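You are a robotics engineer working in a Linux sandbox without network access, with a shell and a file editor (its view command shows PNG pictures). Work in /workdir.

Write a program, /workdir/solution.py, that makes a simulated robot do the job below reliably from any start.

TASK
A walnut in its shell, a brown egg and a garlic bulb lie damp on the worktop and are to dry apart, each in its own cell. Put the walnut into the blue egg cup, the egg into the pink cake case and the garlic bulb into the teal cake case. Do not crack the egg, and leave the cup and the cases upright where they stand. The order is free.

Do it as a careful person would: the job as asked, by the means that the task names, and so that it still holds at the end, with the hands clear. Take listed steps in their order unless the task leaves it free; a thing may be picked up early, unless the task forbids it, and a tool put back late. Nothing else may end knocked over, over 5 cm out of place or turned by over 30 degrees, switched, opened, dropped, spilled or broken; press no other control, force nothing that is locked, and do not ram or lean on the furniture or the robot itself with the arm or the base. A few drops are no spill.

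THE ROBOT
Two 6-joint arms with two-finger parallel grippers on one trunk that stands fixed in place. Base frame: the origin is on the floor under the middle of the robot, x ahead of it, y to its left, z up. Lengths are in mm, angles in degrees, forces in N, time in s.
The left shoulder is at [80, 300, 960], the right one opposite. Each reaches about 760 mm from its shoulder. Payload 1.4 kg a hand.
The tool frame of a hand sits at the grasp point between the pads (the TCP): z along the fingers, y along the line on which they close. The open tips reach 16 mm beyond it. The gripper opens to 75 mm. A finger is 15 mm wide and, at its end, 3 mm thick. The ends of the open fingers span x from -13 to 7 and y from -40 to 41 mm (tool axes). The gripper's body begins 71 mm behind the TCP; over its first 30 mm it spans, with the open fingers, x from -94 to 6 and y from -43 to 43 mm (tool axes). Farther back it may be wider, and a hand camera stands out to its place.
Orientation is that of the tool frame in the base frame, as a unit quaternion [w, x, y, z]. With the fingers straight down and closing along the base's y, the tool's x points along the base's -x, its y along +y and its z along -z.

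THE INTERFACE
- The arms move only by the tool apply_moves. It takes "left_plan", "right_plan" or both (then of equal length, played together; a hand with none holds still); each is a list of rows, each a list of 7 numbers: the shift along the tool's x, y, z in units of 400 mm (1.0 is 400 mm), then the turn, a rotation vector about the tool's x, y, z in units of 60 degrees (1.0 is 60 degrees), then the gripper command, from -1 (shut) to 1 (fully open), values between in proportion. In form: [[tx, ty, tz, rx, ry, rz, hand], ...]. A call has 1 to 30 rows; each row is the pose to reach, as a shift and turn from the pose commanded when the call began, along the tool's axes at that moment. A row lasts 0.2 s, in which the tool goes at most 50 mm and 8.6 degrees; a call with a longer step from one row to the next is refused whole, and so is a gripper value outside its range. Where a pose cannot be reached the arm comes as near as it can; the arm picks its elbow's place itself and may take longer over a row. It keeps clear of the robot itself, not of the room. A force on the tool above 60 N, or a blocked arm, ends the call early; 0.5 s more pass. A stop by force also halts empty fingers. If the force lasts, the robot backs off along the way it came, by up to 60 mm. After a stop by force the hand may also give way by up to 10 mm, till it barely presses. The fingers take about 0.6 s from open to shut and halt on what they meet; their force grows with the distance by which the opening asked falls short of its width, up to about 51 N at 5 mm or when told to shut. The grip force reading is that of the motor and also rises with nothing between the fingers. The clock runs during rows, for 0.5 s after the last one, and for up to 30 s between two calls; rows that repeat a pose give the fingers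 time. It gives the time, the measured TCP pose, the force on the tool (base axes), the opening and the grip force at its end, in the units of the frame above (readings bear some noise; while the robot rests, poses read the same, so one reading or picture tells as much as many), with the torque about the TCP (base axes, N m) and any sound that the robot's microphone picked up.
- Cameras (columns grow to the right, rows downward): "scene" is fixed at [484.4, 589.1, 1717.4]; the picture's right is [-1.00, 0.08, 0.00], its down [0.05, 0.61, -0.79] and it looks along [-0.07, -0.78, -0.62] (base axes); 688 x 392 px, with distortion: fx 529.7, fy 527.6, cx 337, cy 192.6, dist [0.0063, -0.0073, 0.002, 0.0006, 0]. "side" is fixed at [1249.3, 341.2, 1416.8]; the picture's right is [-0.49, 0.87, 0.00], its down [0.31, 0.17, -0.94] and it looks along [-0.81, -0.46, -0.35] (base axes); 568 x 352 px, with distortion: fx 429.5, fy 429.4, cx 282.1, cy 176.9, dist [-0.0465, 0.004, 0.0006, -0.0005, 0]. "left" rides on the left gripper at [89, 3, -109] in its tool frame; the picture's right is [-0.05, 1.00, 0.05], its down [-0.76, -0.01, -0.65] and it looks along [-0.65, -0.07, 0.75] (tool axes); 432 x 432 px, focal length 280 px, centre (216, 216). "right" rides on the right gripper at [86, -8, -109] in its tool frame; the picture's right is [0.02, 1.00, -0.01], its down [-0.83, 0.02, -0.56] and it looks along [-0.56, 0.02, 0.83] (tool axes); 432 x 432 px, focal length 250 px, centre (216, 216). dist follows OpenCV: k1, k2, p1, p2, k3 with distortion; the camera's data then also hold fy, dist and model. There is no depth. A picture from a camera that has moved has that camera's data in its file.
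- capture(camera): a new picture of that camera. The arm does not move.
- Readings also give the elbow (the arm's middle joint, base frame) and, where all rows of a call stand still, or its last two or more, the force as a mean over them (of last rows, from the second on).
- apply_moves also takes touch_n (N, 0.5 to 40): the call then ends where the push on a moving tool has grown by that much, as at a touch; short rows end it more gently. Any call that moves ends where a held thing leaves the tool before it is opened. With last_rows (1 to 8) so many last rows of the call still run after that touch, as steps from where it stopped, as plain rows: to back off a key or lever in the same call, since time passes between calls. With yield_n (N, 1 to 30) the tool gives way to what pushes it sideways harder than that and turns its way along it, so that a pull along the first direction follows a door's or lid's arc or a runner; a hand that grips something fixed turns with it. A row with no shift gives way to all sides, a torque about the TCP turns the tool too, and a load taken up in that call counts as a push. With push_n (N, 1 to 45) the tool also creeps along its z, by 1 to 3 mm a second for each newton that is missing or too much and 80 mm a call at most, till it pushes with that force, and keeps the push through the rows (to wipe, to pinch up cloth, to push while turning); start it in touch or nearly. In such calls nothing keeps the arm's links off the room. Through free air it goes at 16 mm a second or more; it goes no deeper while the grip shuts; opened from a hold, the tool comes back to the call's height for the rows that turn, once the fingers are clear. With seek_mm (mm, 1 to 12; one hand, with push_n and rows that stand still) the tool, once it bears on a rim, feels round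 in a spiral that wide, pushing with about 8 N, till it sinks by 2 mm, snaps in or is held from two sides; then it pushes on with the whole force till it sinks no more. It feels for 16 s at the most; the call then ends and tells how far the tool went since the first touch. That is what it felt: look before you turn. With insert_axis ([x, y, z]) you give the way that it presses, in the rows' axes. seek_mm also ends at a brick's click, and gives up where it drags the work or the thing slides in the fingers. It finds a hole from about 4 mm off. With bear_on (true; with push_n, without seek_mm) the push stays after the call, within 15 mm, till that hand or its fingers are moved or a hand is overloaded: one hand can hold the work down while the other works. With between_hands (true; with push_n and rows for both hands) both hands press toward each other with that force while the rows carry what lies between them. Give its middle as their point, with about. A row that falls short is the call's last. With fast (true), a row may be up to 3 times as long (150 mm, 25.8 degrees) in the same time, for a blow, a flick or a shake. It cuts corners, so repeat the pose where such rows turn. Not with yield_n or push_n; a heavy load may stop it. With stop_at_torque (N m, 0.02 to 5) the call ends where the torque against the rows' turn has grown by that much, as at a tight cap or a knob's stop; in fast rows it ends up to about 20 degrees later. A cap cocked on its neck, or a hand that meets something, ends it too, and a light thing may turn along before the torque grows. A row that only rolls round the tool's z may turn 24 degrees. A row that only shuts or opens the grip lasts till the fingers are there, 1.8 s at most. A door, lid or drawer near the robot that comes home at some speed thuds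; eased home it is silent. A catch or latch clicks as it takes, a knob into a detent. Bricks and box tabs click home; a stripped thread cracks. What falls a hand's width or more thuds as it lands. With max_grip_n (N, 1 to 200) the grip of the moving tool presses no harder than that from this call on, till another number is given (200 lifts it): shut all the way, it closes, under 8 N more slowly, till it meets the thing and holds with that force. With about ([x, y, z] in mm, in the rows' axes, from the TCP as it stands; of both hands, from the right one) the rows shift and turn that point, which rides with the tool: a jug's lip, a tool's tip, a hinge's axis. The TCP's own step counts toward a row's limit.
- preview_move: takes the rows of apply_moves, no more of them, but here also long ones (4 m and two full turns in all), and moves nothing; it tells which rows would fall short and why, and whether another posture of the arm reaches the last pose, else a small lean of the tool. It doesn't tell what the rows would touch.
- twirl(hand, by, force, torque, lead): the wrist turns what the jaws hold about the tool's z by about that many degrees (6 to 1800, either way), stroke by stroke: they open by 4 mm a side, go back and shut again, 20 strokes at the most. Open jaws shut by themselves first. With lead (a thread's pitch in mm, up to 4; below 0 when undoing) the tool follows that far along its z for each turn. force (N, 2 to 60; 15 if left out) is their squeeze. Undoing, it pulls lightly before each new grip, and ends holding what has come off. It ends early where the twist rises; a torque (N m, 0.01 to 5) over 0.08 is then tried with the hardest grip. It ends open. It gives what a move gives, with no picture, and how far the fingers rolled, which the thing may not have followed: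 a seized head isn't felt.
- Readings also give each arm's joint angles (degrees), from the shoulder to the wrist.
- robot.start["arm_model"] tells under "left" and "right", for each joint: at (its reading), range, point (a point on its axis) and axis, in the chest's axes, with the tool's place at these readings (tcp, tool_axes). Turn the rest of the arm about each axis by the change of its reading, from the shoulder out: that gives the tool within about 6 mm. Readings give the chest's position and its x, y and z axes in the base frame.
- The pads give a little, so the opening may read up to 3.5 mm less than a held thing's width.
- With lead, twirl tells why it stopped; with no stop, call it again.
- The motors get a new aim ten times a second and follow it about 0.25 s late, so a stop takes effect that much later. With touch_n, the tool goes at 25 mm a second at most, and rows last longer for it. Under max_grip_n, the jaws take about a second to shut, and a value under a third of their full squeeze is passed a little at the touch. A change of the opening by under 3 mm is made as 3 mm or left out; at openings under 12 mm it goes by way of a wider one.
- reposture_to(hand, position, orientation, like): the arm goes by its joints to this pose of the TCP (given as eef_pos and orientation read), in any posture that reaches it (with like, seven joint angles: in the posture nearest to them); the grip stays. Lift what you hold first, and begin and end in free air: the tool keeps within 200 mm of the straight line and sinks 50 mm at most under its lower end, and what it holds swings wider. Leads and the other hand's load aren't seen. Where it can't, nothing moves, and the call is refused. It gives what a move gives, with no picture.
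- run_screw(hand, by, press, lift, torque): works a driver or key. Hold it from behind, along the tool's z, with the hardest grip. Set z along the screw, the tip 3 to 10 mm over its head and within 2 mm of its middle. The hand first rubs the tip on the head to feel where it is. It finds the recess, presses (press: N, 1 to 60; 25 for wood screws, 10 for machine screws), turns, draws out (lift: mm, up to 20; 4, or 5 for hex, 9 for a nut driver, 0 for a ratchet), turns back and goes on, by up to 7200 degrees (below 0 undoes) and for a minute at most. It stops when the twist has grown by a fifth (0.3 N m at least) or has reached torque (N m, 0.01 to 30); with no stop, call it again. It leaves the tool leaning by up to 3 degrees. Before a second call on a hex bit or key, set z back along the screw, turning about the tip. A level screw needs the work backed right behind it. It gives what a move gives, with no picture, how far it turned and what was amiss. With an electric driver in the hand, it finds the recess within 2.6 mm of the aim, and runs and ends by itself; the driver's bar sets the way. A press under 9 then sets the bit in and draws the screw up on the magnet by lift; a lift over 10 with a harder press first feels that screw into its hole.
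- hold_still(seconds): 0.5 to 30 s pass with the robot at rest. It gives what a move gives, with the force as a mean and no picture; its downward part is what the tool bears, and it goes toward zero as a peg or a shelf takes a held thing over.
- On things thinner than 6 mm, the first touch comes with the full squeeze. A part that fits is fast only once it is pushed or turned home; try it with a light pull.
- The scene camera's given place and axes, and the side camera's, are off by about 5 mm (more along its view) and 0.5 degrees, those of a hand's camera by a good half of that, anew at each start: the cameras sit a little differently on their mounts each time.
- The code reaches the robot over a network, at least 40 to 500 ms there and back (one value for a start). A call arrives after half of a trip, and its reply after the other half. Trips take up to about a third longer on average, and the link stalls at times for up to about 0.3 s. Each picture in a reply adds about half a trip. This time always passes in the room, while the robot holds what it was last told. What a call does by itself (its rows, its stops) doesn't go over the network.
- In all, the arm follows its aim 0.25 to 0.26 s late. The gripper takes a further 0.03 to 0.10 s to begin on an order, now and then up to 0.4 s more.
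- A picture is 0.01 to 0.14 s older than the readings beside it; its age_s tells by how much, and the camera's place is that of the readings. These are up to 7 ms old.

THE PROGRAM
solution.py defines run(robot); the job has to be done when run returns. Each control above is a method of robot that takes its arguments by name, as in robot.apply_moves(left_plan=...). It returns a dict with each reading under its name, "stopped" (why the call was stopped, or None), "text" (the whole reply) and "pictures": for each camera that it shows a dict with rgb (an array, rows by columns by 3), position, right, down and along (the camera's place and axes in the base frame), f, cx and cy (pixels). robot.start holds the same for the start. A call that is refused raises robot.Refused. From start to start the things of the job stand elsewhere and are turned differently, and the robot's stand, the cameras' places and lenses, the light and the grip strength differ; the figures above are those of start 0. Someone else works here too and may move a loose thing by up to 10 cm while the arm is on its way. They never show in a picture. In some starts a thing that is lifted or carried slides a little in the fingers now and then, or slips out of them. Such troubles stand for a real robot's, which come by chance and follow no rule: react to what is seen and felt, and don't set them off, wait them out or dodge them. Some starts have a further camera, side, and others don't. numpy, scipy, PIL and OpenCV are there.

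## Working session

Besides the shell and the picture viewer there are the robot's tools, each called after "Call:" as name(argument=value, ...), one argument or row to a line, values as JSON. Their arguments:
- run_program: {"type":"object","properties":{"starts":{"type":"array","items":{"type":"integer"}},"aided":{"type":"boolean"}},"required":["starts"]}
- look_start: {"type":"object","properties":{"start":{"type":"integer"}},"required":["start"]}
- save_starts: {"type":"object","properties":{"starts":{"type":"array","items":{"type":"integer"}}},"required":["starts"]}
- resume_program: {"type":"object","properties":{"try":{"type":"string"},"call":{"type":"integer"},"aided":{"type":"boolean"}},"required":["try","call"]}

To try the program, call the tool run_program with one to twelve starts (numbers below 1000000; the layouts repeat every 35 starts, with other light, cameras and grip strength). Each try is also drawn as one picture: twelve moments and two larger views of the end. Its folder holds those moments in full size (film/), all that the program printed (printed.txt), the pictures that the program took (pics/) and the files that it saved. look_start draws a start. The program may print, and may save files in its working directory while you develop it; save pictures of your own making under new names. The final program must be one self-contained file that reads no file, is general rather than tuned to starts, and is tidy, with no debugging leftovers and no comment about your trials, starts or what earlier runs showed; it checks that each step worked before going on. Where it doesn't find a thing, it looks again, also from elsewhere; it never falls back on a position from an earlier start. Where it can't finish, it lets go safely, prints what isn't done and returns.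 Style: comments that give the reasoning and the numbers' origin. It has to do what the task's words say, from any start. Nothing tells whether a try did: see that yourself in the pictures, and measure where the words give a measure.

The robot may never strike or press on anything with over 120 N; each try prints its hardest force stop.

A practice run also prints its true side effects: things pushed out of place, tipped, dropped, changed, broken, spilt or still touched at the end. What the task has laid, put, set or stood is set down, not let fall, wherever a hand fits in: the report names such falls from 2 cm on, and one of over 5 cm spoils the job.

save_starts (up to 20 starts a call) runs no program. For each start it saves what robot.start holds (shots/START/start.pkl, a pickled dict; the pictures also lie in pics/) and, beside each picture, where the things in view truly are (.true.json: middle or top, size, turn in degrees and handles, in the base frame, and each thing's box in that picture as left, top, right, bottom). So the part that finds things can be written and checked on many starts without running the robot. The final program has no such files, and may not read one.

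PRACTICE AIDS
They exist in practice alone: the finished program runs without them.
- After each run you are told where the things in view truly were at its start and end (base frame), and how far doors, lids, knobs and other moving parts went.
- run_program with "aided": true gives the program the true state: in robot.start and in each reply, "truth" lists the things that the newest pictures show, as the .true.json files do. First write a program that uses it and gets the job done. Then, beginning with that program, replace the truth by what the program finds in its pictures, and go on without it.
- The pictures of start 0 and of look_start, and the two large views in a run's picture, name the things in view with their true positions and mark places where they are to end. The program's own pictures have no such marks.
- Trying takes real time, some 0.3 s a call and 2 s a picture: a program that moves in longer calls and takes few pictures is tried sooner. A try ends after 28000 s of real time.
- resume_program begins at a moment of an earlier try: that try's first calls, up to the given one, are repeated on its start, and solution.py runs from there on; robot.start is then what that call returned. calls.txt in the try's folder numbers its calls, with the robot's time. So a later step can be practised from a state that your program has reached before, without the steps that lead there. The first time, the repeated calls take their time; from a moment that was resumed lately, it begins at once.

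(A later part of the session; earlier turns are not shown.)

```bash
cd /workdir && ls && ls src runs && cat src/10_things.py src/20_arm.py
```

```text
col.py
exp.py
fing.py
fing2.py
glob.pkl
kin.py
kinfit.py
meas.pkl
mont.py
per0.py
pics
reach.py
runs
search.py
shots
solution.py
src
start0
summ.py
t_err.py
t_glob.py
t_meas.py
t_mount.py
t_scene.py
v
runs:
003_start0
004_start0
004_start35
004_start70
005_start0
005_start17
005_start23
005_start32
005_start35
005_start8

src:
10_things.py
20_arm.py
30_vision.py
35_mount.py
import cv2
import numpy as np
from scipy import ndimage
from scipy.spatial.transform import Rotation

UP = np.array([0.0, 0.0, 1.0])
HANDS = ("left", "right")

# ------------------------------------------------------------------ things

JOBS = {"walnut": "blue cup", "egg": "pink case", "garlic": "teal case"}
# Nominal sizes; each thing's own scale is fitted from the pictures. The loose
# things are ellipsoids (half length, half width, half height), the cells are
# stacks of circles (radius, height over the worktop).
HALF_AXES = {"walnut": (16.6, 14.0, 14.0), "egg": (27.1, 20.8, 20.2),
             "garlic": (19.5, 19.5, 19.5)}
CASE = ((22.0, 0.0), (32.0, 30.0))
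CIRCLES = {"blue cup": ((18.0, 0.0), (20.0, 26.0), (23.0, 46.0)),
           "pink case": CASE, "teal case": CASE}
NAMES = (*HALF_AXES, *CIRCLES)
# Colour against the white worktop, in the plane of log(R/G) and log(G/B),
# which cancels cast and exposure: hue, its tolerance (degrees), least chroma.
COLOURS = {"walnut": (63, 24, 0.25), "egg": (38, 27, 0.18),
           "blue cup": (-128, 32, 0.22), "pink case": (-22, 30, 0.22),
           "teal case": (180, 25, 0.45)}


def unit(v):
    return v / np.maximum(np.linalg.norm(v, axis=-1, keepdims=True), 1e-9)


def turn(rotation_vector):
    """Rotation matrices of rotation vectors in degrees."""
    return Rotation.from_rotvec(rotation_vector, degrees=True).as_matrix()


def turn_of(matrix):
    return Rotation.from_matrix(matrix).as_rotvec(degrees=True)


def half_height(name):
    return HALF_AXES[name][2] if name in HALF_AXES else CIRCLES[name][-1][1] / 2


def extent(name, directions, heading=None):
    """How far the thing reaches from its middle along unit directions."""
    x, y, z = np.moveaxis(directions, -1, 0)
    if name in CIRCLES:
        return np.max([r * np.hypot(x, y) + (h - half_height(name)) * z
                       for r, h in CIRCLES[name]], axis=0)
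    a, b, c = HALF_AXES[name]
    if heading is None:
        a, b, heading = (a + b) / 2, (a + b) / 2, 0.0
    cos, sin = np.cos(np.radians(heading)), np.sin(np.radians(heading))
    return np.sqrt((a * (x * cos + y * sin)) ** 2 + (b * (y * cos - x * sin)) ** 2 + (c * z) ** 2)


# -------------------------------------------------------- the arm's geometry

# Links as robot.start["arm_model"] gives them. The last two joint axes cross
# at WRIST (tool frame), so the inverse kinematics has a closed form.
SHOULDER_OUT, UPPER_ARM, FOREARM, FOREARM_BEND, WRIST_LINK = 20.0, 264.0, 252.25, 13.76, 74.0
WRIST = np.array([-44.0, 0.0, -166.3])
PIVOT = {"left": np.array([60.0, 300.0, 960.0]), "right": np.array([60.0, -300.0, 960.0])}
# Swing, shoulder, elbow (from straight on), wrist pitch, wrist yaw, roll.
JOINT_LOW = np.array([-148.0, -88.0, FOREARM_BEND + 4, -88.0, -88.0, -118.0])
JOINT_HIGH = np.array([148.0, 118.0, 175.0, 88.0, 88.0, 118.0])
OPEN = 75.0


def attitude(azimuth, tilt, roll):
    """Tool axes: fingers tilted from straight down toward an azimuth, then rolled."""
    angles = np.stack(np.broadcast_arrays(azimuth, 180.0 - np.asarray(tilt), roll), -1)
    return Rotation.from_euler("ZYZ", angles, degrees=True).as_matrix()


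def forward(hand, joints):
    """TCP places and tool axes for rows of joint angles."""
    swing, shoulder, elbow, pitch, yaw, roll = np.atleast_2d(joints).T
    lean = shoulder + elbow + pitch
    links = np.radians([shoulder, shoulder + elbow - FOREARM_BEND, lean])
    lengths = np.array([UPPER_ARM, FOREARM, WRIST_LINK])
    plane = turn(swing[:, None] * UP)
    in_plane = np.stack([SHOULDER_OUT + lengths @ np.sin(links), 0 * swing, lengths @ np.cos(links)], -1)
    axes = plane @ Rotation.from_euler("YXZ", np.c_[lean, yaw, roll], degrees=True).as_matrix()
    return PIVOT[hand] + np.einsum("nij,nj->ni", plane, in_plane) - axes @ WRIST, axes


def inverse(hand, places, axes, margin=0.5):
    """Joint angles for rows of poses, and which of the poses can be reached."""
    axes = np.reshape(axes, (-1, 3, 3))
    wrist = places + axes @ WRIST - PIVOT[hand]
    swing = np.degrees(np.arctan2(wrist[:, 1], wrist[:, 0]))
    m = turn(-swing[:, None] * UP) @ axes
    lean = np.arctan2(m[:, 0, 2], m[:, 2, 2]) % (2 * np.pi)
    yaw, roll = -np.arcsin(np.clip(m[:, 1, 2], -1, 1)), np.arctan2(m[:, 1, 0], m[:, 1, 1])
    out = np.hypot(wrist[:, 0], wrist[:, 1]) - SHOULDER_OUT - WRIST_LINK * np.sin(lean)
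    up = wrist[:, 2] - WRIST_LINK * np.cos(lean)
    cos = (out ** 2 + up ** 2 - UPPER_ARM ** 2 - FOREARM ** 2) / (2 * UPPER_ARM * FOREARM)
    bend = np.arccos(np.clip(cos, -1, 1))
    shoulder = np.arctan2(out, up) - np.arctan2(FOREARM * np.sin(bend), UPPER_ARM + FOREARM * np.cos(bend))
    elbow = bend + np.radians(FOREARM_BEND)
    joints = np.c_[swing, np.degrees([shoulder, elbow, lean - shoulder - elbow, yaw, roll]).T]
    return joints, np.all((joints > JOINT_LOW + margin) & (joints < JOINT_HIGH - margin), axis=1)


# A finger is a wedge: (z, least x, greatest x, thickness) of its sections in
# the tool frame, from the data sheet and its outline in the hand camera.
FINGER = np.array([(16, -5, 5, 3.0), (0, -16, 7, 4.5), (-16, -27, 7, 6.5),
                   (-38, -43, 8, 16.0), (-62, -60, 9, 25.0)])


def finger_corners(side, opening):
    """Corners of the sections of one finger (side -1 or 1): sections x 4 x 3."""
    return np.array([[(x, side * (opening / 2 + t), z) for x in (low, high) for t in (0, thickness)]
                     for z, low, high, thickness in FINGER])
```

```bash
cd /workdir && cat src/30_vision.py src/35_mount.py
```

```text
# ------------------------------------------------------------------ pictures

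class View:
    """One picture with its camera's pose and lens."""

    def __init__(self, camera, picture):
        self.camera = camera
        self.origin = np.array(picture["position"], float)
        rows = [picture["right"], picture["down"], picture["along"]]
        self.axes = Rotation.from_matrix(np.transpose(rows)).as_matrix()
        # The given centre counts from the picture's corner, array indices
        # from the first pixel's middle: half a pixel apart.
        self.lens = np.array([[picture["f"], 0, picture["cx"] - 0.5],
                              [0, picture.get("fy", picture["f"]), picture["cy"] - 0.5], [0, 0, 1]])
        self.distortion = np.array(picture.get("dist", np.zeros(5)), float)
        self.rgb = cv2.GaussianBlur(np.asarray(picture["rgb"], np.float32), (0, 0), 0.8)
        # The added 8 grey levels keep the grain of dark parts from reading as colour.
        red, green, blue = np.moveaxis(np.log(self.rgb + 8), -1, 0)
        colour = np.dstack([red - green, green - blue, (red + green + blue) / 3])
        # The brighter half of a picture of this white kitchen is its white point.
        some = colour.reshape(-1, 3)[::7]
        self.colour = colour - np.median(some[some[:, 2] >= np.median(some[:, 2])], axis=0)
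        self.hidden = np.zeros(self.rgb.shape[:2], np.uint8)

    def project(self, points):
        """Pixels of base-frame points; far outside for those not before the lens."""
        local = (points - self.origin) @ self.axes
        x, y = np.moveaxis(local[..., :2] / np.maximum(local[..., 2:], 1e-3), -1, 0)
        k1, k2, p1, p2, k3 = self.distortion[:5]
        behind = (local[..., 2] < 5) | (x * x + y * y > 6)
        x, y = np.where(behind, 0, x), np.where(behind, 0, y)
        r2 = x * x + y * y
        radial = 1 + r2 * (k1 + r2 * (k2 + r2 * k3))
        bent = np.stack([x * radial + 2 * p1 * x * y + p2 * (r2 + 2 * x * x),
                         y * radial + p1 * (r2 + 2 * y * y) + 2 * p2 * x * y], -1)
        return np.where(behind[..., None], -1e4, bent * np.diag(self.lens)[:2] + self.lens[:2, 2])

    def rays(self, pixels):
        """Unit rays, in the camera's axes, through pixels."""
        flat = cv2.undistortPoints(np.reshape(pixels, (-1, 1, 2)).astype(float), self.lens, self.distortion)
        return unit(np.c_[flat[:, 0], np.ones(len(flat))])

    def shows(self, pixels):
        """Which pixels are in the picture and not behind the own gripper."""
        height, width = self.hidden.shape
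        u, v = np.moveaxis(np.rint(pixels).astype(int), -1, 0)
        inside = (u > 0) & (u < width - 1) & (v > 0) & (v < height - 1)
        return inside & (self.hidden[np.clip(v, 0, height - 1), np.clip(u, 0, width - 1)] == 0)

    def hide(self, points, grow=2):
        """Mark the convex outline of the points as showing nothing behind it."""
        pixels = self.project(np.reshape(points, (-1, 3)))
        pixels = pixels[pixels[:, 0] > -1e3]
        if len(pixels) > 2:
            hull = cv2.convexHull(np.rint(pixels).astype(np.int32))
            cv2.fillConvexPoly(self.hidden, hull, 1)
            cv2.polylines(self.hidden, [hull], True, 1, 2 * grow)

    def rim(self, name, middles, count, heading=None):
        """Offsets from the thing's middle to a rough outline that faces the camera."""
        sight = unit(middles - self.origin)
        across = unit(np.cross(sight, UP))
        angles = np.linspace(0, 2 * np.pi, count, endpoint=False)[:, None]
        spokes = across[..., None, :] * np.cos(angles) + np.cross(sight, across)[..., None, :] * np.sin(angles)
        return spokes * extent(name, spokes, heading)[..., None]


def sample(image, pixels):
    at = [pixels[..., 1], pixels[..., 0]]
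    return np.stack([ndimage.map_coordinates(image[..., k], at, order=1, mode="nearest") for k in range(3)], -1)


def chroma(colour):
    return np.hypot(colour[..., 0], colour[..., 1])


def hue_error(colour, hue):
    return np.abs((np.degrees(np.arctan2(colour[..., 1], colour[..., 0])) - hue + 180) % 360 - 180)


def warmth(colour):
    """Yellowness; garlic has 0.05 to 0.15 more of it than the worktop beside it."""
    return 0.5 * colour[..., 0] + colour[..., 1]


def pale(colour):
    """Neither coloured nor as dark as the gripper: worktop, wall or garlic."""
    return (chroma(colour) < 0.3) & (colour[..., 2] > -1.15)


def has_colour(name, colour):
    hue, tolerance, least = COLOURS[name]
    darkest = -2.4 if name in CIRCLES else -1.8
    return (hue_error(colour, hue) < tolerance) & (chroma(colour) > least) & (colour[..., 2] > darkest)


def match(view, name, middles):
    """Score, up to about 1, for the thing being at each of the places.

    Along 12 spokes its colour has to show inside the outline and end outside
    it, so size tells the egg from the walnut and both from woodwork.
    """
    middles = np.atleast_2d(middles)
    rings = np.array([0.3, 0.68, 1.4])[:, None, None, None]
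    pixels = view.project(middles[:, None] + rings * view.rim(name, middles, 12))
    colour, shown = sample(view.colour, pixels), view.shows(pixels)

    def mean(values, where):
        return (values * where).sum((0, 2)) / np.maximum(where.sum((0, 2)), 1)

    inner = np.stack([mean(colour[:2, ..., k], shown[:2]) for k in range(3)], -1)
    if name == "garlic":
        around = shown[2:] & pale(colour[2:])
        step = np.clip((warmth(colour[:2]) - warmth(colour[2:])) / 0.05, -1, 4)
        step = np.where(pale(colour[:2]), np.tanh(1.3 * step), -1)
        score = mean(step, around & shown[:2]) * np.minimum(1, (around & shown[:2]).sum((0, 2)) / 14)
        outer = np.stack([mean(colour[2:, ..., k], around) for k in range(3)], -1)
        score -= np.clip((hue_error(inner - outer, 62) - 20) / 40, 0, 1)
    else:
        own = has_colour(name, colour)
        score = mean(own[:2], shown[:2]) - mean(own[2:], shown[2:])
        score -= 0.15 * np.minimum(hue_error(inner, COLOURS[name][0]) / COLOURS[name][1], 2) ** 2
        score -= 0.15 * mean(~pale(colour[2:]), shown[2:])
    return score * np.clip(shown[:2].mean((0, 2)) * 2, 0, 1) * (0.9 + 0.1 * shown[:2].mean((0, 2)))


def best_match(view, name, middles):
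    """The middle of the best scoring cluster of places, and its score."""
    scores = match(view, name, middles)
    top = np.argmax(scores)
    near = (scores > scores[top] - 0.06) & (np.linalg.norm(middles - middles[top], axis=1) < 20)
    return middles[near].mean(0), scores[top]


def search_near(view, name, middle, reach):
    """Search across the line of sight, up to reach mm from where the thing is expected."""
    sight = unit(middle - view.origin)
    across = unit(np.cross(sight, UP))
    steps = np.arange(-reach, reach + 1, 2.5)
    grid = np.stack(np.meshgrid(steps, steps), -1).reshape(-1, 2)
    grid = grid[np.linalg.norm(grid, axis=1) <= reach]
    return best_match(view, name, middle + grid @ [across, np.cross(sight, across)])


def search_worktop(view, name, spots):
    """Search the spots (points on the worktop) for the thing."""
    middles = spots + half_height(name) * UP
    pixels = view.project(middles)
    colour = sample(view.colour, pixels)
    likely = view.shows(pixels) & (pale(colour) if name == "garlic" else has_colour(name, colour))
    if not likely.any():
        return None, 0.0
    return best_match(view, name, middles[likely])


def outline(view, name, middle, heading=None):
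    """Normals (camera axes) of the planes through the lens that graze the thing.

    The edge is sought on 72 spokes. Only the stretches against a plain
    background count, so a partly covered thing is still measured rightly.
    """
    centre = view.project(middle)
    spokes = view.project(middle + view.rim(name, middle, 72, heading)) - centre
    length = np.linalg.norm(spokes, axis=1)
    if length.max() > 150 or length.min() < 3:
        return np.empty((0, 3))
    way = unit(spokes)[:, None]
    shares = np.linspace(0.45 if name in CIRCLES else 0.65, 1.4, 100)
    pixels = centre + shares[:, None] * spokes[:, None]
    gap = 2.0 if length.mean() < 15 else 3.0
    inner, outer = sample(view.colour, pixels - gap * way), sample(view.colour, pixels + gap * way)
    slope = np.linalg.norm(sample(view.rgb, pixels + 0.7 * way) - sample(view.rgb, pixels - 0.7 * way), axis=-1)
    before, after = sample(view.colour, pixels - 1.2 * way), sample(view.colour, pixels + 1.2 * way)
    if name == "garlic":
        fall = warmth(before - after)
        strength = pale(inner) * np.where(pale(outer), 500 * fall + 0.2 * slope * (fall > 0), slope)
        strength = ndimage.gaussian_filter1d(strength, 0.8, axis=0, mode="wrap")
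    else:
        ends = ~has_colour(name, outer) | (chroma(outer) < 0.6 * chroma(inner))
        strength = slope + 200 * (chroma(before) - chroma(after))
        strength *= ndimage.uniform_filter1d(1.0 * (has_colour(name, inner) & ends), 3, axis=1)
    spoke, found = np.arange(72), strength.argmax(1)
    usual = ndimage.median_filter(found, 5, mode="wrap")
    found = np.where(np.abs(shares[found] - shares[usual]) > 0.06, usual, found)
    edge = pixels[spoke, found]
    good = (strength.max(1) > 6) & pale(outer[spoke, found])
    good &= view.shows(edge + gap * way[:, 0]) & view.shows(edge)
    rays = view.rays(edge)
    sight = view.rays(centre)[0]
    flat = rays / (rays @ sight)[:, None] - sight
    first = unit(flat[0])
    angles = np.linspace(0, 2 * np.pi, 24, endpoint=False)[:, None]
    directions = first * np.cos(angles) + np.cross(sight, first) * np.sin(angles)
    reach = np.where(good, directions @ flat.T, -np.inf)
    # An outermost point at the end of a visible stretch is no true tangent.
    true = (good & np.roll(good, 1) & np.roll(good, -1))[reach.argmax(1)]
    true &= good[(directions @ unit(flat).T).argmax(1)] & (reach.max(1) >= (directions @ flat.T).max(1) - 0.003)
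    return unit(directions[true] - reach.max(1)[true, None] * sight)


# Edges of a finger as the hand camera sees them: lines (x, distance from the
# pad, z) along the outer ridge, across the tip and along the pad's far side.
FINGER_EDGES = np.array([((8, 19.0, -46), (7, 9.2, -21)), ((7, 6.0, -12), (6, 3.5, 8)),
                         ((4.5, 2.2, 15.5), (4.5, 0.8, 15.5)), ((-8, 0, 12), (-36, 0, -28))])


def mount_error(view, place, axes, opening):
    """Where the hand camera truly sits (shift in tool axes), from the fingers' edges.

    None if too few edges stand out against the background.
    """
    rows, shifts = [], []
    for side in (-1, 1):
        lines = (FINGER_EDGES + [0, opening / 2, 0]) * [1, side, 1] @ axes.T + place
        points = np.concatenate([np.linspace(*line, 5) for line in lines])
        pixels = view.project(points)
        along = np.repeat(unit(view.project(lines[:, 1]) - view.project(lines[:, 0])), 5, axis=0)
        outward = side * along[:, ::-1] * [-1, 1]

        def brightening(at, span):
            return (sample(view.rgb, at + span * outward) - sample(view.rgb, at - span * outward)).mean(-1)

        # A mount error of 10 mm moves a finger by some 18 pixels.
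        grid = np.mgrid[-18:19, -18:19].reshape(2, -1).T
        whole = grid[np.tanh(brightening(pixels + grid[:, None], 1.5) / 80).sum(1).argmax()]
        steps = np.arange(-4, 4.01, 0.2)
        profile = brightening(pixels + whole + steps[:, None, None] * outward, 0.7)
        peak = np.maximum(profile - 0.6 * profile.max(0), 0) + 1e-9
        clear = profile.max(0) > 15
        motion = np.stack([view.project(points - axis) - pixels for axis in axes.T], -1)
        rows.append(np.einsum("ni,nij->nj", outward, motion)[clear])
        shifts.append((outward @ whole + steps @ peak / peak.sum(0))[clear])
        if clear.sum() < 16:
            return None
    rows, shifts = np.concatenate(rows), np.concatenate(shifts)
    weights = np.ones(len(shifts))
    for _ in range(8):
        error = np.linalg.solve(rows.T * weights @ rows + np.eye(3) / 25, rows.T * weights @ shifts)
        weights = 1 / (1 + (rows @ error - shifts) ** 2)
    DBG.append((rows, shifts))
    return error if weights.mean() > 0.6 else None
```

```bash
cd /workdir && cat kin.py exp.py t_meas.py t_glob.py mont.py
```

```text
import numpy as np, pickle, time
from scipy.spatial.transform import Rotation as Rot
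def quat(q): return Rot.from_quat([q[1],q[2],q[3],q[0]]).as_matrix()
def ori(az,tilt,roll):
    return Rot.from_euler('ZYZ',[az,180-tilt,roll],degrees=True).as_matrix()
WR=np.array([-44,0,-166.3])
LO=np.array([-148,-88,14,-88,-88,-118.]);HI=np.array([148,118,175,88,88,118.])
def base(h): return np.array([60,300 if h=='left' else -300,960.])
def fk(h,q):
    a=np.radians([q[1],q[1]+q[2]-13.76,q[1]+q[2]+q[3]]);L=np.array([264,252.25,74])
    r=20+L@np.sin(a);z=L@np.cos(a);y=np.radians(q[0])
    R=(Rot.from_euler('z',q[0],degrees=True)*Rot.from_euler('YXZ',[q[1]+q[2]+q[3],q[4],q[5]],degrees=True)).as_matrix()
    return base(h)+[r*np.cos(y),r*np.sin(y),z]-R@WR,R
def ik(h,p,R):
    w=p+R@WR-base(h);y=np.degrees(np.arctan2(w[1],w[0]))
    pit,yaw,roll=(Rot.from_euler('z',-y,degrees=True)*Rot.from_matrix(R)).as_euler('YXZ',degrees=True);pit%=360
    r=np.hypot(w[0],w[1])-20-74*np.sin(np.radians(pit));z=w[2]-74*np.cos(np.radians(pit))
    c=(r*r+z*z-264**2-252.25**2)/(2*264*252.25)
    if abs(c)>1: return None
    e=np.arccos(c);s=np.degrees(np.arctan2(r,z)-np.arctan2(252.25*np.sin(e),264+252.25*c));e=np.degrees(e)+13.76
    q=np.array([y,s,e,pit-s-e,yaw,roll])
    return q if np.all((q>LO+2)&(q<HI-2)) else None
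class Arm:
    def __init__(s,robot,h,log):
        s.robot=robot;s.h=h;s.p=np.array(robot.start[h+'_eef_pos']);s.R=quat(robot.start[h+'_orientation']);s.g=1;s.log=log;s.last=robot.start
    def go(s,p,R=None,g=None,step=35,joint=False,**kw):
        h=s.h;p=np.array(p,float);R=s.R if R is None else R;g=s.g if g is None else g
        q0,q1=ik(h,s.p,s.R),ik(h,p,R)
        if q1 is None: print('unreachable',p);return None
        rv=Rot.from_matrix(s.R.T@R).as_rotvec(degrees=True)
        n=int(max(np.linalg.norm(p-s.p)/step,np.linalg.norm(rv)/6))+1
        rows=[]
        for k in range(1,n+1):
            pk,Rk=fk(h,q0+(q1-q0)*k/n) if joint else (s.p+(p-s.p)*k/n,s.R@Rot.from_rotvec(rv*k/n,degrees=True).as_matrix())
            rows.append([*(s.R.T@(pk-s.p)/400),*(Rot.from_matrix(s.R.T@Rk).as_rotvec(degrees=True)/60),g])
        r=s.robot.apply_moves(**{h+'_plan':rows},**kw);s.last=r
        s.p,s.R,s.g=p,R,g
        print(r['time'],np.round(p),np.round(r[h+'_eef_pos']-p,1),np.round(Rot.from_matrix(quat(r[h+'_orientation'])@R.T).as_rotvec(degrees=True),1),r[h+'_ft_force'],r[h+'_torque'],r[h+'_joint angles'],np.round(q1,1),r[h+'_gripper_width'],r[h+'_gripper_force'],r['stopped'],'reach' in r['text'])
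        return r
    def snap(s,cam=None):
        r=s.robot.capture(camera=cam or s.h);s.log.append(dict(h=s.h,cam=cam or s.h,pic=r['pictures'][cam or s.h],truth=r.get('truth'),read=s.last,cmd=(s.p,s.R)))
import builtins
_f=open('out.txt','w')
def print(*a): builtins.print(*a,file=_f,flush=True)
def run(robot):
    log=[];A={h:Arm(robot,h,log) for h in('left','right')};T=robot.start['truth'][:6];zt=T[0]['foot_top_z'][0]
    def best(h,p,extra=0,daz=0,roll=0):
        d=p-base(h);az=np.degrees(np.arctan2(d[1],d[0]))+daz
        for t in range(0,88,2):
            if ik(h,p,ori(az,t,roll)) is not None: return ori(az,t+extra,roll)
    def safe(p,R):
        for c,m in(([90,0,-115],25),([0,40,16],6),([0,-40,16],6)):
            c=p+R@c
            if c[2]<zt+m+8: return False
            for t in T:
                if np.hypot(*(c[:2]-t['centre'][:2]))<t['size'][0]/2+m+3 and c[2]<t['foot_top_z'][1]+m+8: return False
        return True
    for a in A.values():
        p=np.r_[a.p[:2],1030];a.go(p,best(a.h,p,2),joint=True)
    for k in range(3):
        h=min(A,key=lambda h:max(np.linalg.norm(t['centre']-base(h)) for t in T[2*k:2*k+2]));a=A[h];home=(a.p,a.R)
        for t in T[2*k:2*k+2]:
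            c=np.array(t['centre']);u=(c-base(h))*[1,1,0];r=np.linalg.norm(u);u/=r;v=np.cross([0,0,1],u)
            first=None
            for back,side,up,daz in((110,0,110,0),(70,60,80,-10),(70,-60,80,10),(30,0,55,0),(10,0,30,0)):
                p=c-u*back+v*side+[0,0,up];R=best(h,p,3,daz,60 if r>690 else 0)
                if R is None: continue
                while not safe(p,R): p[2]+=5
                if a.go(p,R,joint=True):
                    a.snap();first=first or (p,R)
            if first: a.go(*first,joint=True)
        a.go(*home,joint=True)
    for e in log: e['truth']=None;e['read']={k:v for k,v in e['read'].items() if k not in('truth','text')}
    pickle.dump((robot.start,log),open('log.pkl','wb'))
DBG=[]
import glob,os,pickle,json,time,sys
exec(''.join(open(f).read() for f in sorted(glob.glob('src/[123]*.py'))))
from kin import quat
from mont import mont
ORD=['walnut','blue cup','egg','pink case','garlic','teal case']
END={0:([632,-26,928],-168),35:([632,-153,928],-158),8:([462,83,928],128),17:([574,340,923],128)}
def hide_gripper(v,p,R,w=75,grow=5):
    for sd in(-1,1):
        c=finger_corners(sd,w)@R.T+p
        for k in range(len(c)-1): v.hide(c[k:k+2],grow)
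    v.hide(np.array([(x,y,z) for x in(-94,9) for y in(-50,50) for z in(-64,-100)])@R.T+p,grow)
def draw(im,v,N,mid,col=(255,0,0),z=1):
    c=unit((mid-v.origin)@v.axes)
    for n in N:
        t=unit(c-n*(n@c));w=np.cross(n,t)*.012
        a=(v.project(v.origin+100*np.array([t-w,t+w])@v.axes.T)+.5)*z-.5
        cv2.line(im,*[tuple(np.rint(x*16).astype(int)) for x in a],col,1,cv2.LINE_AA,4)
if __name__=='__main__':
  D={};crops=[]
  for s in (0,35,8,17,23,32):
    st,L=pickle.load(open(f'runs/005_start{s}/log.pkl','rb'));T=st['truth'][:6];D[s]=[]
    ME={}
    for h in HANDS:
        E=[mount_error(View(h,e['pic']),np.array(e['read'][h+'_eef_pos']),quat(e['read'][h+'_orientation']),75) for e in L if e['h']==h]
        if E: ME[h]=np.median([e for e in E if e is not None],0)
    for i,e in enumerate(L):
        h=e['h'];v=View(h,e['pic']);p=np.array(e['read'][h+'_eef_pos']);R=quat(e['read'][h+'_orientation']);v.origin+=R@ME[h];hide_gripper(v,p,R,grow=2)
        obs=[]
        for n,t in zip(ORD,T):
            best=None
            for j,(c,yaw) in enumerate([(t['centre'],t['yaw'])]+([END[s]] if n=='walnut' and s in END else [])):
                c=np.array(c,float);m,sc=search_near(v,n,c,min(.14*np.linalg.norm(c-v.origin),35))
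                sc2=sc-np.linalg.norm(m-c)/200
                if best is None or sc2>best[0]: best=(sc2,m,c,yaw,j)
            sc,m,c,yaw,j=best
            if sc>.5:
                N=outline(v,n,m,yaw)
                if len(N)>=6:
                    obs.append((n,j,c,yaw,N,t['size']))
                    if np.random.rand()<.16:
                        im=cv2.resize(e['pic']['rgb'],None,fx=3,fy=3);draw(im,v,N,m,z=3);u=v.project(m)*3;sz=int(3*v.lens[0,0]*max(t['size'])*1.7/np.linalg.norm(m-v.origin))
                        crops.append(cv2.resize(cv2.getRectSubPix(im,(sz,sz),tuple(np.clip(u,0,1290))),(160,160),interpolation=cv2.INTER_AREA))
        D[s].append(dict(h=h,p=p,R=R,C=v.origin,A=v.axes,obs=obs,q=inverse(h,p,R)[0][0],cmd=e['cmd'],zt=T[0]['foot_top_z'][0]))
    print(s,[len(d['obs']) for d in D[s]])
  pickle.dump(D,open('meas.pkl','wb'));mont(crops[:72],12,'v/a.png')
import glob,pickle,sys
exec(''.join(open(f).read() for f in sorted(glob.glob('src/[123]*.py'))))
import scipy.sparse as sp, scipy.sparse.linalg as sl
np.set_printoptions(precision=2,suppress=True,linewidth=200)
D=pickle.load(open('meas.pkl','rb'))
NOM={'walnut':33.2+28+27.9,'blue cup':46+46+46.5,'egg':54.2+41.5+40.3,'pink case':63.7*2+30.1,'teal case':63.7*2+30.1,'garlic':121.5}
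K=['walnut','egg','garlic','blue cup','pink case','teal case']
pics=[];things={};arms={};rows=[]
for s in D:
    for d in D[s]:
        a=arms.setdefault((s,d['h']),len(arms));d['a']=a;pics.append(d)
        for n,j,c,yaw,N,sz in d['obs']:
            if len(N)<10: continue
            t=things.setdefault((s,n,j),len(things))
            for nn in N: rows.append((len(pics)-1,t,K.index(n),c[0],c[1],d['zt'],yaw,sum(sz)/NOM[n],*nn))
rows=np.array(rows);I,T,KK=rows[:,:3].T.astype(int)
P=np.array([d['p'] for d in pics]);R=np.array([d['R'] for d in pics]);C=np.array([d['C'] for d in pics]);A=np.array([d['A'] for d in pics]);AI=np.array([d['a'] for d in pics]);Q=np.array([d['q'] for d in pics])
Cl=np.einsum('nji,nj->ni',R,C-P);Al=np.einsum('nji,njk->nik',R,A);PV=np.array([PIVOT[d['h']]-PIVOT['left'] for d in pics])
def lever(Q):
    a=np.radians([Q[:,1],Q[:,1]+Q[:,2]-13.76,Q[:,1]+Q[:,2]+Q[:,3]]);s=np.sin(a)
    t3=1.3*s[2];t2=t3+5*s[1];t1=t2+8*s[0];return np.c_[0*t1,t1/10,t2/10,t3/2,0*t1,0*t1]
LV=lever(Q)
def poses(x):
    q=Q+x['arm'][AI,:6]+x['pic']+LV*np.r_[0,x['sag'][0],0,0]
    p,r=forward('left',q);p=p+PV
    B=turn(x['arm'][AI,12:15]);pv=x['piv'][0]
    p=p+np.einsum('nij,nj->ni',r,pv-B@pv+x['arm'][AI,15:18]);r=r@B
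    return p,r
def res(x):
    p,r=poses(x);c=p+np.einsum('nij,nj->ni',r,Cl+x['arm'][AI,6:9]);a=r@turn(x['arm'][AI,9:12])@Al
    W=np.einsum('nij,nj->ni',a[I],rows[:,8:]);X=rows[:,3:6]+x['th'][T,:3];sc=rows[:,7]*(1+x['th'][T,3]/100)
    y=np.radians(rows[:,6]);u=W[:,0]*np.cos(y)+W[:,1]*np.sin(y);v=W[:,1]*np.cos(y)-W[:,0]*np.sin(y);z=W[:,2];hh=np.hypot(u,v);S=x['sh'][0]
    e=np.zeros(len(W))
    for k in range(3):
        s=S[5*k:5*k+5];e=np.where(KK==k,np.sqrt((s[0]*u)**2+(s[1]*v)**2+(s[2]*z)**2)+s[3]*z+s[4]*u*(1-u*u),e)
    e=np.where(KK==3,np.max([S[15]*hh+S[16]*z,S[17]*hh+24*z,S[18]*hh+S[19]*z],0),e)
    e=np.where(KK>3,np.max([S[20]*hh+S[21]*z,S[22]*hh+S[23]*z],0),e)
    return ((W*(X-c[I])).sum(1)+sc*e)/(np.where(KK==2,4,1)*np.hypot(.3,np.linalg.norm(X-c[I],axis=1)*.0015))
x0=dict(arm=np.zeros((len(arms),18)),piv=np.array([[-44,0,-100.]]),pic=np.zeros((len(pics),6)),th=np.zeros((len(things),4)),sag=np.zeros((1,3)),sh=np.array([[16.6,14,14,14,0,27.1,20.8,20.2,20.2,0,19.5,19.5,19.5,19.5,0,18,0,21,23,46,22,0,32,30]]))
sg=dict(arm=np.r_[eval(sys.argv[2])],piv=np.array([40,1,80]),pic=np.ones(6)*float(sys.argv[1]),th=np.array([.35,.35,.35,.7]),sag=np.ones(3)*.5,sh=np.ones(24)*1.)
idx=dict(arm=AI[I],pic=I,th=T,sag=0*I,piv=0*I,sh=0*I)
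x={k:v.copy() for k,v in x0.items()}
for it in range(25):
    r=res(x);w=.6/np.sqrt(1+(r/(1.5 if it>4 else 10))**2);Js=[]
    for k in x:
        n,m=x[k].shape;cols=[]
        for j in range(m):
            y=dict(x);y[k]=x[k].copy();y[k][:,j]+=1e-4;cols.append((res(y)-r)/1e-4*w*sg[k][j])
        Js.append(sp.csr_matrix((np.array(cols).T.ravel(),(np.repeat(np.arange(len(r)),m),(idx[k][:,None]*m+np.arange(m)).ravel())),shape=(len(r),n*m)))
    J=sp.hstack(Js).tocsr();pr=np.concatenate([((x[k]-x0[k])/sg[k]).ravel() for k in x])
    H=(J.T@J).toarray()+np.eye(len(pr));d=-np.linalg.solve(H,J.T@(r*w)+pr);o=0
    for k in x: x[k]+=d[o:o+x[k].size].reshape(x[k].shape)*sg[k];o+=x[k].size
print('neg log evid',.36*2.25*np.log(1+(r/1.5)**2).sum()/2+pr@pr/2+np.linalg.slogdet(H)[1]/2)
print('med',np.array([np.median(abs(r[KK==k])) for k in range(6)]),x['piv'],'pic',x['pic'].std(0),'sag',x['sag'])
if len(sys.argv)>3:
  print(x['sh'])
  p,rr=poses(x)
  for k,a in arms.items():
    m=AI==a;Z=turn(-Q[m,:1]*UP);e=np.c_[np.einsum('nij,nj->ni',Z,(p-P)[m]),np.einsum('nij,nj->ni',Z,turn_of(rr[m]@R[m].transpose(0,2,1)))]
    print(k,x['arm'][a],'tcp err',e.mean(0).round(1),e.std(0).round(1))
  pickle.dump((x,pics,r,rows),open('glob.pkl','wb'))
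import pickle,sys,cv2,numpy as np
def mont(ims,cols,out):
    h=max(i.shape[0] for i in ims);w=max(i.shape[1] for i in ims)
    rows=(len(ims)+cols-1)//cols
    M=np.zeros((rows*h,cols*w,3),np.uint8)
    for k,i in enumerate(ims):
        M[k//cols*h:k//cols*h+i.shape[0],k%cols*w:k%cols*w+i.shape[1]]=i
    cv2.imwrite(out,M[...,::-1])
if __name__=='__main__':
    cam=sys.argv[1]
    ims=[]
    for s in range(int(sys.argv[2]),int(sys.argv[3])):
        im=pickle.load(open(f'shots/{s}/start.pkl','rb'))['pictures'][cam]['rgb'].copy()
        cv2.putText(im,str(s),(5,25),0,0.9,(255,0,0),2); ims.append(im)
    mont(ims,3,sys.argv[4])
```

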